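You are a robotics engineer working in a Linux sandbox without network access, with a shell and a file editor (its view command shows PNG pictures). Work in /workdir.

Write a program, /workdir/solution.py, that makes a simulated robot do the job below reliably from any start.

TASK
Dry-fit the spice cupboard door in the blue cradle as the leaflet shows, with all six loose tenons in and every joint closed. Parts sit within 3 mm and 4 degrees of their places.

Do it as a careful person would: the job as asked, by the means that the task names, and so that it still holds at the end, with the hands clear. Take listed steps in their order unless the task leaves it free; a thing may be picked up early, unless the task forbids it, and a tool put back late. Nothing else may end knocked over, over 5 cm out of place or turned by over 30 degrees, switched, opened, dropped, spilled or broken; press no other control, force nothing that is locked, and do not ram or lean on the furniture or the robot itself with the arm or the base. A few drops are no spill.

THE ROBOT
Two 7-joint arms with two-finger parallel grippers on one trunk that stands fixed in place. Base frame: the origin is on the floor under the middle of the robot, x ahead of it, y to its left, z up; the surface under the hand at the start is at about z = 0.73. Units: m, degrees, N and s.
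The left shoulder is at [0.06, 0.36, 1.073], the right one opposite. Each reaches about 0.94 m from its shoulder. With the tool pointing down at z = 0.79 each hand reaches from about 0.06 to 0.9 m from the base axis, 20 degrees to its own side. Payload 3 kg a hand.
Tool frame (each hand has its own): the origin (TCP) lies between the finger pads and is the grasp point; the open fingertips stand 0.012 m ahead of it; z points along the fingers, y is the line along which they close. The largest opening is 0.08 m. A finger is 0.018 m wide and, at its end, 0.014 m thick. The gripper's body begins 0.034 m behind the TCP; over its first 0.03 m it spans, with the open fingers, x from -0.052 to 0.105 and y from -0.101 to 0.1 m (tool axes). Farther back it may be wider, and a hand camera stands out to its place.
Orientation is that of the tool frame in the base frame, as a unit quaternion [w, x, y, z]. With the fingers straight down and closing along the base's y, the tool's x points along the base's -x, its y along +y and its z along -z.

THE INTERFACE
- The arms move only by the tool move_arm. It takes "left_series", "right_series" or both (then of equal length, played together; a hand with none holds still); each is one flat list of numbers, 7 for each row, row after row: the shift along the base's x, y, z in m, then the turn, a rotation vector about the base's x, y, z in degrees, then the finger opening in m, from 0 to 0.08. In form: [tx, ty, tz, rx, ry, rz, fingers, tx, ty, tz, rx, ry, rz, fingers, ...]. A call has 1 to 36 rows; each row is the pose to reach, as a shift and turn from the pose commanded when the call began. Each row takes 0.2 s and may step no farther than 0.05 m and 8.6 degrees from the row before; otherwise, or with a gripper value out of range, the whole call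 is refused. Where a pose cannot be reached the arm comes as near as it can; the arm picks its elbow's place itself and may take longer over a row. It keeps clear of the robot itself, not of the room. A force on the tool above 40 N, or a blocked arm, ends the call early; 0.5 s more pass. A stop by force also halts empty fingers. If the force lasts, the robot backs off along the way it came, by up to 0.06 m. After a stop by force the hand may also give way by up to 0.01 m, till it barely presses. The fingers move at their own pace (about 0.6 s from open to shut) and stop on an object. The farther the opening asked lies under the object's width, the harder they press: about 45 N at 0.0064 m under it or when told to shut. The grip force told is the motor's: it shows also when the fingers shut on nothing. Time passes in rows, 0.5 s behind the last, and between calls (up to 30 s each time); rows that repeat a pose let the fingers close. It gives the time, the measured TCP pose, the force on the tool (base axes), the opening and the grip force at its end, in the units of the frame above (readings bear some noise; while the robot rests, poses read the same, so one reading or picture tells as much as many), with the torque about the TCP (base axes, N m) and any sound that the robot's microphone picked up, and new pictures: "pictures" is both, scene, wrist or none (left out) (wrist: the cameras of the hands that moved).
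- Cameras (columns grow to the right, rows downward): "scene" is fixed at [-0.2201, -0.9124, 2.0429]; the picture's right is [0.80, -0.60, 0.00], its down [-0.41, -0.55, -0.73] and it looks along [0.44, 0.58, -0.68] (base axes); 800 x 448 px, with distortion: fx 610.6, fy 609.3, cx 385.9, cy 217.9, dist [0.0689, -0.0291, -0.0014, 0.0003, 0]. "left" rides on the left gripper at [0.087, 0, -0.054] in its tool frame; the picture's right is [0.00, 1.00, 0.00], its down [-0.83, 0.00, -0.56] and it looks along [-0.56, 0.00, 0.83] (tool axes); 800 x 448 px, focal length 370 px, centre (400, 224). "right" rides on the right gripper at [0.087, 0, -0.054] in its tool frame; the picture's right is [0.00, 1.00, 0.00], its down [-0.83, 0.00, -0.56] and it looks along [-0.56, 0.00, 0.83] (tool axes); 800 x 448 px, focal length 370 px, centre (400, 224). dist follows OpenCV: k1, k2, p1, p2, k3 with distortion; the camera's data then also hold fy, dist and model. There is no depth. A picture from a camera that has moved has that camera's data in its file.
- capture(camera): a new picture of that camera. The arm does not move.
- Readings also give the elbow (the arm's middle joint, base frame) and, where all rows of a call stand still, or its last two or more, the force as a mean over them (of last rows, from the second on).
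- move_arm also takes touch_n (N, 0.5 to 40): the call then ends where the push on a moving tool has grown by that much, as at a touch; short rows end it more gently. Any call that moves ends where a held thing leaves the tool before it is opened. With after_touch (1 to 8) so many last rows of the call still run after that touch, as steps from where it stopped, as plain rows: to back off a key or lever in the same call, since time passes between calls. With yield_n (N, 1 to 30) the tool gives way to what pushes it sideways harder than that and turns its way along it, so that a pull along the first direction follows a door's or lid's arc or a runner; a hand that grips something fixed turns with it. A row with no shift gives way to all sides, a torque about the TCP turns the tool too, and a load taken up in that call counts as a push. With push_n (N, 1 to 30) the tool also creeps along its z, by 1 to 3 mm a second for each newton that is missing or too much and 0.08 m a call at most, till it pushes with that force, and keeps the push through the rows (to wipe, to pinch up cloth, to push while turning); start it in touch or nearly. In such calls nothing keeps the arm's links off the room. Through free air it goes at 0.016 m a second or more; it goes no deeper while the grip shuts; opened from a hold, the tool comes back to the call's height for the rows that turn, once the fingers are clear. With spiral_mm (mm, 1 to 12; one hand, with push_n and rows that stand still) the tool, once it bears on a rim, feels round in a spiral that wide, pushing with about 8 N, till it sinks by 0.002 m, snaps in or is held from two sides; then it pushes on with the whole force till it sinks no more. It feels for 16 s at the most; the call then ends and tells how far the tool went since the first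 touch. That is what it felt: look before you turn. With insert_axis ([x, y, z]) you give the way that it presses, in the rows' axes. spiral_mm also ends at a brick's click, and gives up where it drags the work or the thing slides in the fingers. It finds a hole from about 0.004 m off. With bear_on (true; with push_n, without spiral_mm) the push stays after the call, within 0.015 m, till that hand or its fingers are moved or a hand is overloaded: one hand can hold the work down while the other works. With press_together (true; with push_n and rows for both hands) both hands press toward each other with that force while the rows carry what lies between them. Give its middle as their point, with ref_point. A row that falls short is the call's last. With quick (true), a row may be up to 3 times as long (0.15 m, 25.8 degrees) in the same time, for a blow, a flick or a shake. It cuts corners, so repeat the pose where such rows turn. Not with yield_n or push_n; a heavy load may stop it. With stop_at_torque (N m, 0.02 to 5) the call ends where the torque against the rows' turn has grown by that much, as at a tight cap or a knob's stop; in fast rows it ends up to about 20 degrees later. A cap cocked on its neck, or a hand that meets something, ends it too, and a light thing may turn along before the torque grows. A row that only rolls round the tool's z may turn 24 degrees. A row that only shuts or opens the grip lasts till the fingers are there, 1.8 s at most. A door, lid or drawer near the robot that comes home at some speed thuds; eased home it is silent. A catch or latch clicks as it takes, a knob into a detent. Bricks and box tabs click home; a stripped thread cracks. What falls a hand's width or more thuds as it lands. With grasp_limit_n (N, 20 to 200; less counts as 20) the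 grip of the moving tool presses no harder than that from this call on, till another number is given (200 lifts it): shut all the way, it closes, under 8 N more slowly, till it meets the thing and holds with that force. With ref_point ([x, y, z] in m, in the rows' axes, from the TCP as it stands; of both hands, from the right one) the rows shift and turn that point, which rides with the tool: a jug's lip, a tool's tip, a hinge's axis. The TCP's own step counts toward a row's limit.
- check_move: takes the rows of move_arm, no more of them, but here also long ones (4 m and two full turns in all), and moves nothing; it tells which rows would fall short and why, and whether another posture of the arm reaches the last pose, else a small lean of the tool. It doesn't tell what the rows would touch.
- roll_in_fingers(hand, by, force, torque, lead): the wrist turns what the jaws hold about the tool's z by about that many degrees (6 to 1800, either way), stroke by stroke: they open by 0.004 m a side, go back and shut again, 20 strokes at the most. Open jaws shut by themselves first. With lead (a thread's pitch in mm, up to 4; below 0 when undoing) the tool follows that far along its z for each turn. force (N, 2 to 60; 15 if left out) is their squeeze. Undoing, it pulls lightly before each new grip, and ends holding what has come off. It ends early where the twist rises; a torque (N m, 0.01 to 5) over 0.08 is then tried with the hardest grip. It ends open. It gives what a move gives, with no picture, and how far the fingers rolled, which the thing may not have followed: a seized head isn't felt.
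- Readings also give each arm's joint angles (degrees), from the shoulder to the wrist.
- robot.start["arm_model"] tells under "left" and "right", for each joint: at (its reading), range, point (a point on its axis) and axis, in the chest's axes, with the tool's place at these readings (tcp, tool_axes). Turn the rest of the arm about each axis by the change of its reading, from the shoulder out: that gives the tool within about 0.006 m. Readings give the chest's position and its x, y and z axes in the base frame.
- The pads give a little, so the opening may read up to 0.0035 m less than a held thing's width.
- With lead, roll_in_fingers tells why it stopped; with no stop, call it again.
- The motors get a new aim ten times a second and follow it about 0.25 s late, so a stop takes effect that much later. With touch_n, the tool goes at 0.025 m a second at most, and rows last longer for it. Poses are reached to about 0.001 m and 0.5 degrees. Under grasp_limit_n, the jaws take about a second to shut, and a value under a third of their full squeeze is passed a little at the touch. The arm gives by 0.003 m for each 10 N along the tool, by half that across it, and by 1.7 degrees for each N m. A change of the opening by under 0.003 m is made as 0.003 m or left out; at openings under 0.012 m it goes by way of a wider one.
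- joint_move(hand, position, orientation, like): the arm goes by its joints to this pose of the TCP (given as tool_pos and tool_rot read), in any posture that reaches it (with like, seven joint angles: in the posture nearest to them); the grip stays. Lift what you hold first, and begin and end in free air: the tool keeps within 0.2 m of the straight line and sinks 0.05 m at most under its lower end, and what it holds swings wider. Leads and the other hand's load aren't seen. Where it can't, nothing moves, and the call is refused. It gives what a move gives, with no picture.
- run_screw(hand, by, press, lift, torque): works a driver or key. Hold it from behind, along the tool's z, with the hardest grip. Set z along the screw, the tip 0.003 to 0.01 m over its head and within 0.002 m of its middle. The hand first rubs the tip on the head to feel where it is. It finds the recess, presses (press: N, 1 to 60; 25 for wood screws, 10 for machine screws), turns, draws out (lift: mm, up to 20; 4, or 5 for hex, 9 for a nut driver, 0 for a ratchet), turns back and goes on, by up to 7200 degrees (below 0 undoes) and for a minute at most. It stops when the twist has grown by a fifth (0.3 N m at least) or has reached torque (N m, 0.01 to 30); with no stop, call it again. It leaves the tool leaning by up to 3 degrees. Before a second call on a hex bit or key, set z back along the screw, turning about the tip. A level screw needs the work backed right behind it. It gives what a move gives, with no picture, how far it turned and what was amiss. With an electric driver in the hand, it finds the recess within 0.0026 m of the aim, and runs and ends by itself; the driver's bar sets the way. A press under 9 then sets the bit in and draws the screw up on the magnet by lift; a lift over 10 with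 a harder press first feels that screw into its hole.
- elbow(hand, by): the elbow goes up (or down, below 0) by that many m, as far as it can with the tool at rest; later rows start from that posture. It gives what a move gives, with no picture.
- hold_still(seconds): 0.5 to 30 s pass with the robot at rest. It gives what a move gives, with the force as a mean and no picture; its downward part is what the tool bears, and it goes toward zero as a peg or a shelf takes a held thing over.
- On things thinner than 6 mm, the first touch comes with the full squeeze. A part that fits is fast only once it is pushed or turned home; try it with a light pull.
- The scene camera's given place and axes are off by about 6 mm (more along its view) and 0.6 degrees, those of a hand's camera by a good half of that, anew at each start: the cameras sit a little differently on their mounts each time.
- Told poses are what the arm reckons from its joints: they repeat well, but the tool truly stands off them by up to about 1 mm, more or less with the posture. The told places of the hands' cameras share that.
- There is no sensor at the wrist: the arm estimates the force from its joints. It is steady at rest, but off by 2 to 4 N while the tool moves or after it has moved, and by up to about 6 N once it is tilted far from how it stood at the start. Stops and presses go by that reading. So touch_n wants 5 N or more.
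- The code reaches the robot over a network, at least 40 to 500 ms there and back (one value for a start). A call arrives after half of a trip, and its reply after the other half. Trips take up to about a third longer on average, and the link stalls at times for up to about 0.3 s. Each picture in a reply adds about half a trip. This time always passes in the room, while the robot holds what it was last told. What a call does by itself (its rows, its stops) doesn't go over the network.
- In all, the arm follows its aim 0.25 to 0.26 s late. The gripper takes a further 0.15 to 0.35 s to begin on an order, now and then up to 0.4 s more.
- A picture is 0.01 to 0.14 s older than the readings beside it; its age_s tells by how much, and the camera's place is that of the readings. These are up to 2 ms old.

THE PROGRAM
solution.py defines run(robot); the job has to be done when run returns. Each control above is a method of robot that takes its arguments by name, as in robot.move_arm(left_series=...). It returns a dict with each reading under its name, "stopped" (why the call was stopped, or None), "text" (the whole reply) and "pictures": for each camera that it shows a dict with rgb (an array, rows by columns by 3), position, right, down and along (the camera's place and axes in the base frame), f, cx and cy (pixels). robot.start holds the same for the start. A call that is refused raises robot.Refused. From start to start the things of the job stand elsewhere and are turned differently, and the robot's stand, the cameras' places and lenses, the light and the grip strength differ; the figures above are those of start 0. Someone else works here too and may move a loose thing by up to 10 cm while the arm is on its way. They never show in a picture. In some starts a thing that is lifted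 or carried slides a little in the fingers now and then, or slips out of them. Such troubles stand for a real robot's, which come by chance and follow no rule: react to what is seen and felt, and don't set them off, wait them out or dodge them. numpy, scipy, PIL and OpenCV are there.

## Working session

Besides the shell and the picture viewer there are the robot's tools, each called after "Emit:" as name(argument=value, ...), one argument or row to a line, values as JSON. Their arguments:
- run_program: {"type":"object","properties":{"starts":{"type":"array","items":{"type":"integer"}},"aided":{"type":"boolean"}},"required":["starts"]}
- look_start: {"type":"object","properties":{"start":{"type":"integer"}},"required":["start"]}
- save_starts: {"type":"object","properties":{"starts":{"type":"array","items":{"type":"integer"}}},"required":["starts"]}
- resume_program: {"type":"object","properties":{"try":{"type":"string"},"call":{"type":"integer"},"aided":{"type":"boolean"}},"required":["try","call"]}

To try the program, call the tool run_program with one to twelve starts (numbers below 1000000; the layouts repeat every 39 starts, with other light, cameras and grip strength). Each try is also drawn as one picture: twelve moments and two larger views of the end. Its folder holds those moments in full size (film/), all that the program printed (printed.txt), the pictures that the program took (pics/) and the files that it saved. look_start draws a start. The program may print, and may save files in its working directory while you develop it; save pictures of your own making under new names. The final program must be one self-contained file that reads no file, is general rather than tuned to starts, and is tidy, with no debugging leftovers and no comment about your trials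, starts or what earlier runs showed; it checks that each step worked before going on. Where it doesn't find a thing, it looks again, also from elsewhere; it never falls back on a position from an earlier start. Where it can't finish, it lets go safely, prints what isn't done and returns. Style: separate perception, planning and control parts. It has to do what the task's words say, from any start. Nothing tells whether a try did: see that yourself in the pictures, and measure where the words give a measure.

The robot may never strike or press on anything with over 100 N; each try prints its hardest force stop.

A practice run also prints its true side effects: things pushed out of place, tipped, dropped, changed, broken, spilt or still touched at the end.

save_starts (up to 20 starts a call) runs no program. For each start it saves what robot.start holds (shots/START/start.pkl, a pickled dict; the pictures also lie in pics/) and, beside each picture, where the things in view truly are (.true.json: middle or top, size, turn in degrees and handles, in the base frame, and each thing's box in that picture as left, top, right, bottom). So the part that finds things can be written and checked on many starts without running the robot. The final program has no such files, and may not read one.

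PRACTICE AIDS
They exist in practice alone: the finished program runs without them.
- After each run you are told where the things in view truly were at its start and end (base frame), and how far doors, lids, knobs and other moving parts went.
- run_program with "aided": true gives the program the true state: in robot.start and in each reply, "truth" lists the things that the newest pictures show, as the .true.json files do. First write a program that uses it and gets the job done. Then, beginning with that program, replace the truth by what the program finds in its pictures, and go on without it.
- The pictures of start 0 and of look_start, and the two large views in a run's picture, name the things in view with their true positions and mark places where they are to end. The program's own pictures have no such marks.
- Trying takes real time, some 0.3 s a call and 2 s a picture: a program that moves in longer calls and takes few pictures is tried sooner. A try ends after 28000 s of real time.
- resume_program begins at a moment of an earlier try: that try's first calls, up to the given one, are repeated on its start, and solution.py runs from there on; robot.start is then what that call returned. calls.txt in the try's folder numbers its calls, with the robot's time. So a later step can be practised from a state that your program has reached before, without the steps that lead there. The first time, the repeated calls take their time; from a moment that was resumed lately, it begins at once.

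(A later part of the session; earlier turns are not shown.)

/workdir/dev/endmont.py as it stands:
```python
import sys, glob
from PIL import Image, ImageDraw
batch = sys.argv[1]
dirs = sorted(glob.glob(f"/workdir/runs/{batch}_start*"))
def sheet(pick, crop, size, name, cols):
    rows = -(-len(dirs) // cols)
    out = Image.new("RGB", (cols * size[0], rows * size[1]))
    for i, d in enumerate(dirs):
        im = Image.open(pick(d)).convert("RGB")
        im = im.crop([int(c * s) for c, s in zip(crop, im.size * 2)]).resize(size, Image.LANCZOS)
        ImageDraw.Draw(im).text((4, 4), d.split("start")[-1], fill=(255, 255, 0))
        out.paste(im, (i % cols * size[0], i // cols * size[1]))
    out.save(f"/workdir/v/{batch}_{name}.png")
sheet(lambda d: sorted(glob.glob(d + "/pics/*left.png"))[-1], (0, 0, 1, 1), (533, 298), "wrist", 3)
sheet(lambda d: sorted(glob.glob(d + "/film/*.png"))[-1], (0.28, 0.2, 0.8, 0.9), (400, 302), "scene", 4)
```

```bash
cd /workdir; export OMP_NUM_THREADS=1 OPENBLAS_NUM_THREADS=1; cmp solution.py runs/045_start415/solution.py && echo "solution.py is the file that ran"; python3 dev/endmont.py 045; grep -c "held thing left" runs/045*/printed.txt | grep -v ":0"; head -20 solution.py
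```

```text
solution.py is the file that ran
runs/045_start407/printed.txt:1
runs/045_start409/printed.txt:2
runs/045_start410/printed.txt:2
runs/045_start413/printed.txt:2
"""Dry-fit the spice cupboard door in the blue cradle, in the order of the leaflet.

The file has four parts: geometry (shapes of the kit), perception (fitting those
shapes to the hand cameras' pictures), planning (grasps, reach, clearance) and
control (arm moves and the job itself).

Poses of things are kept in the kit frame: origin on the board under the middle
of the cradle, x away from the robot, y along the cradle to the left, z up.
Lengths are in m, angles in degrees unless a name says otherwise.
"""
import functools
import itertools
from contextlib import suppress

import cv2
import numpy as np
from scipy.spatial import cKDTree
from scipy.spatial.transform import Rotation

# =============================================================================
```

View /workdir/v/045_wrist.png

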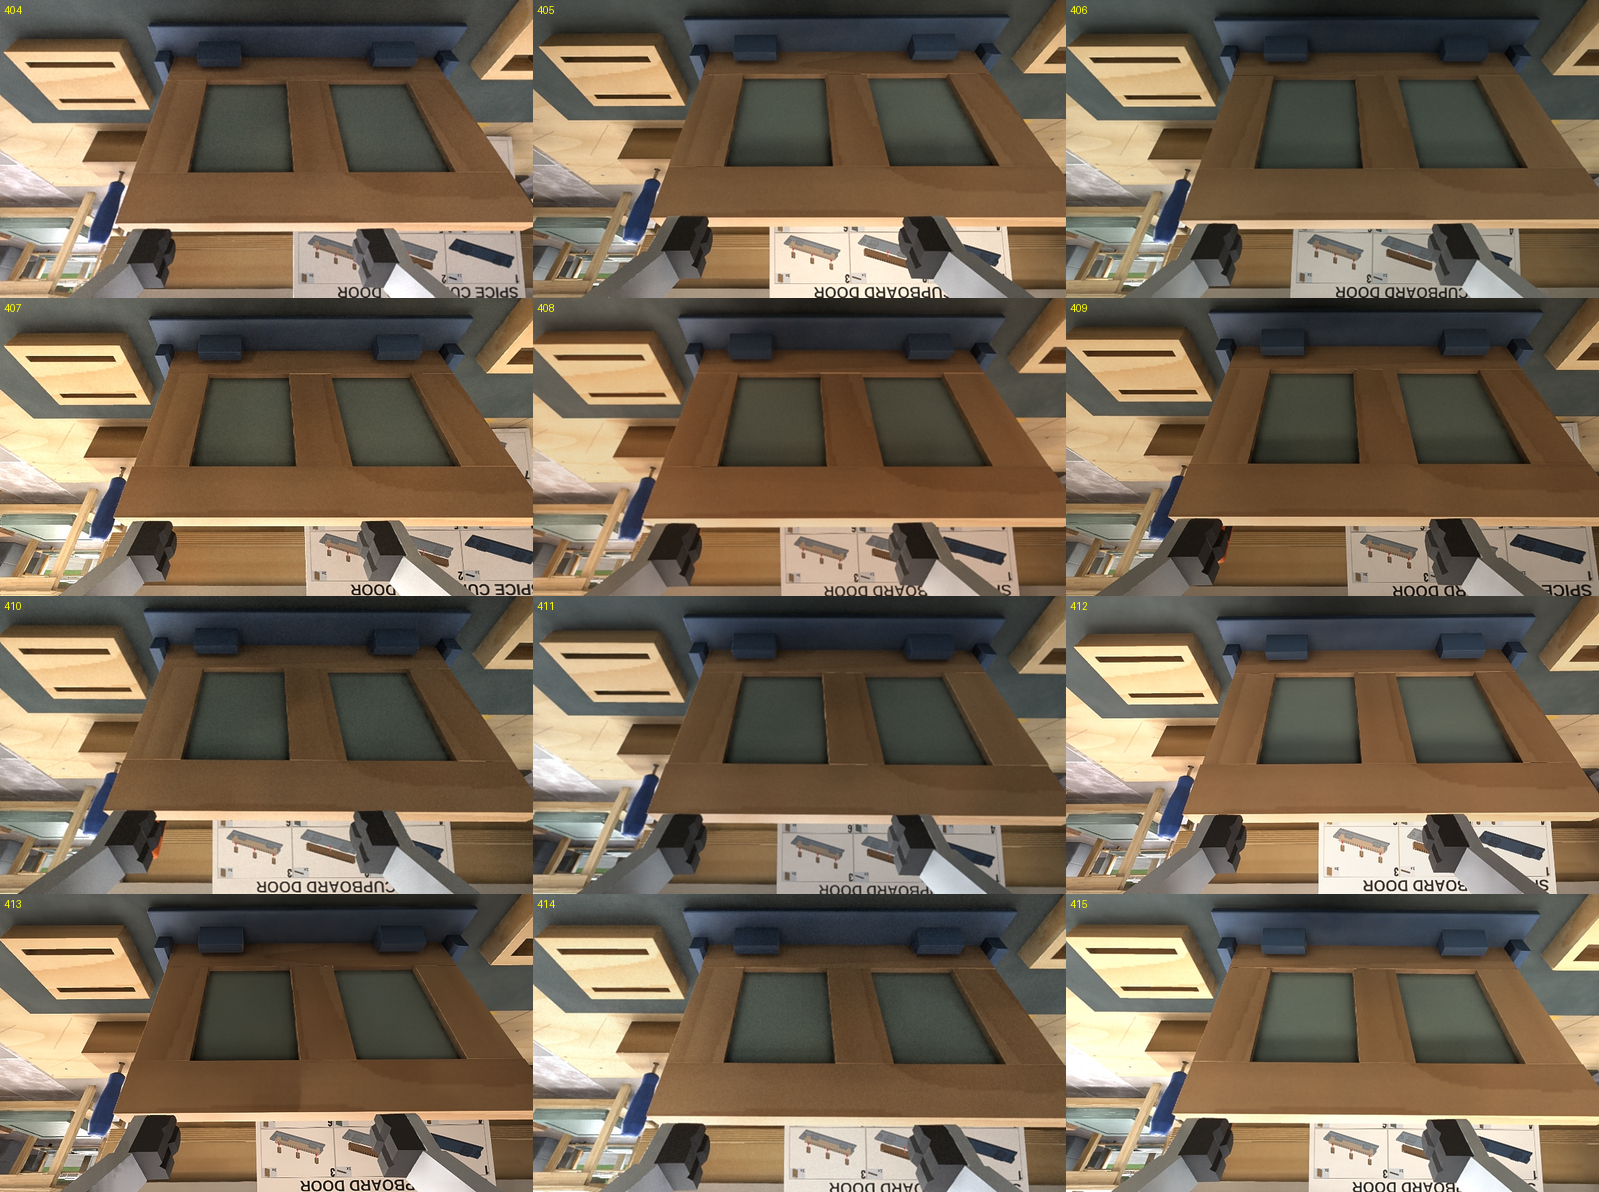

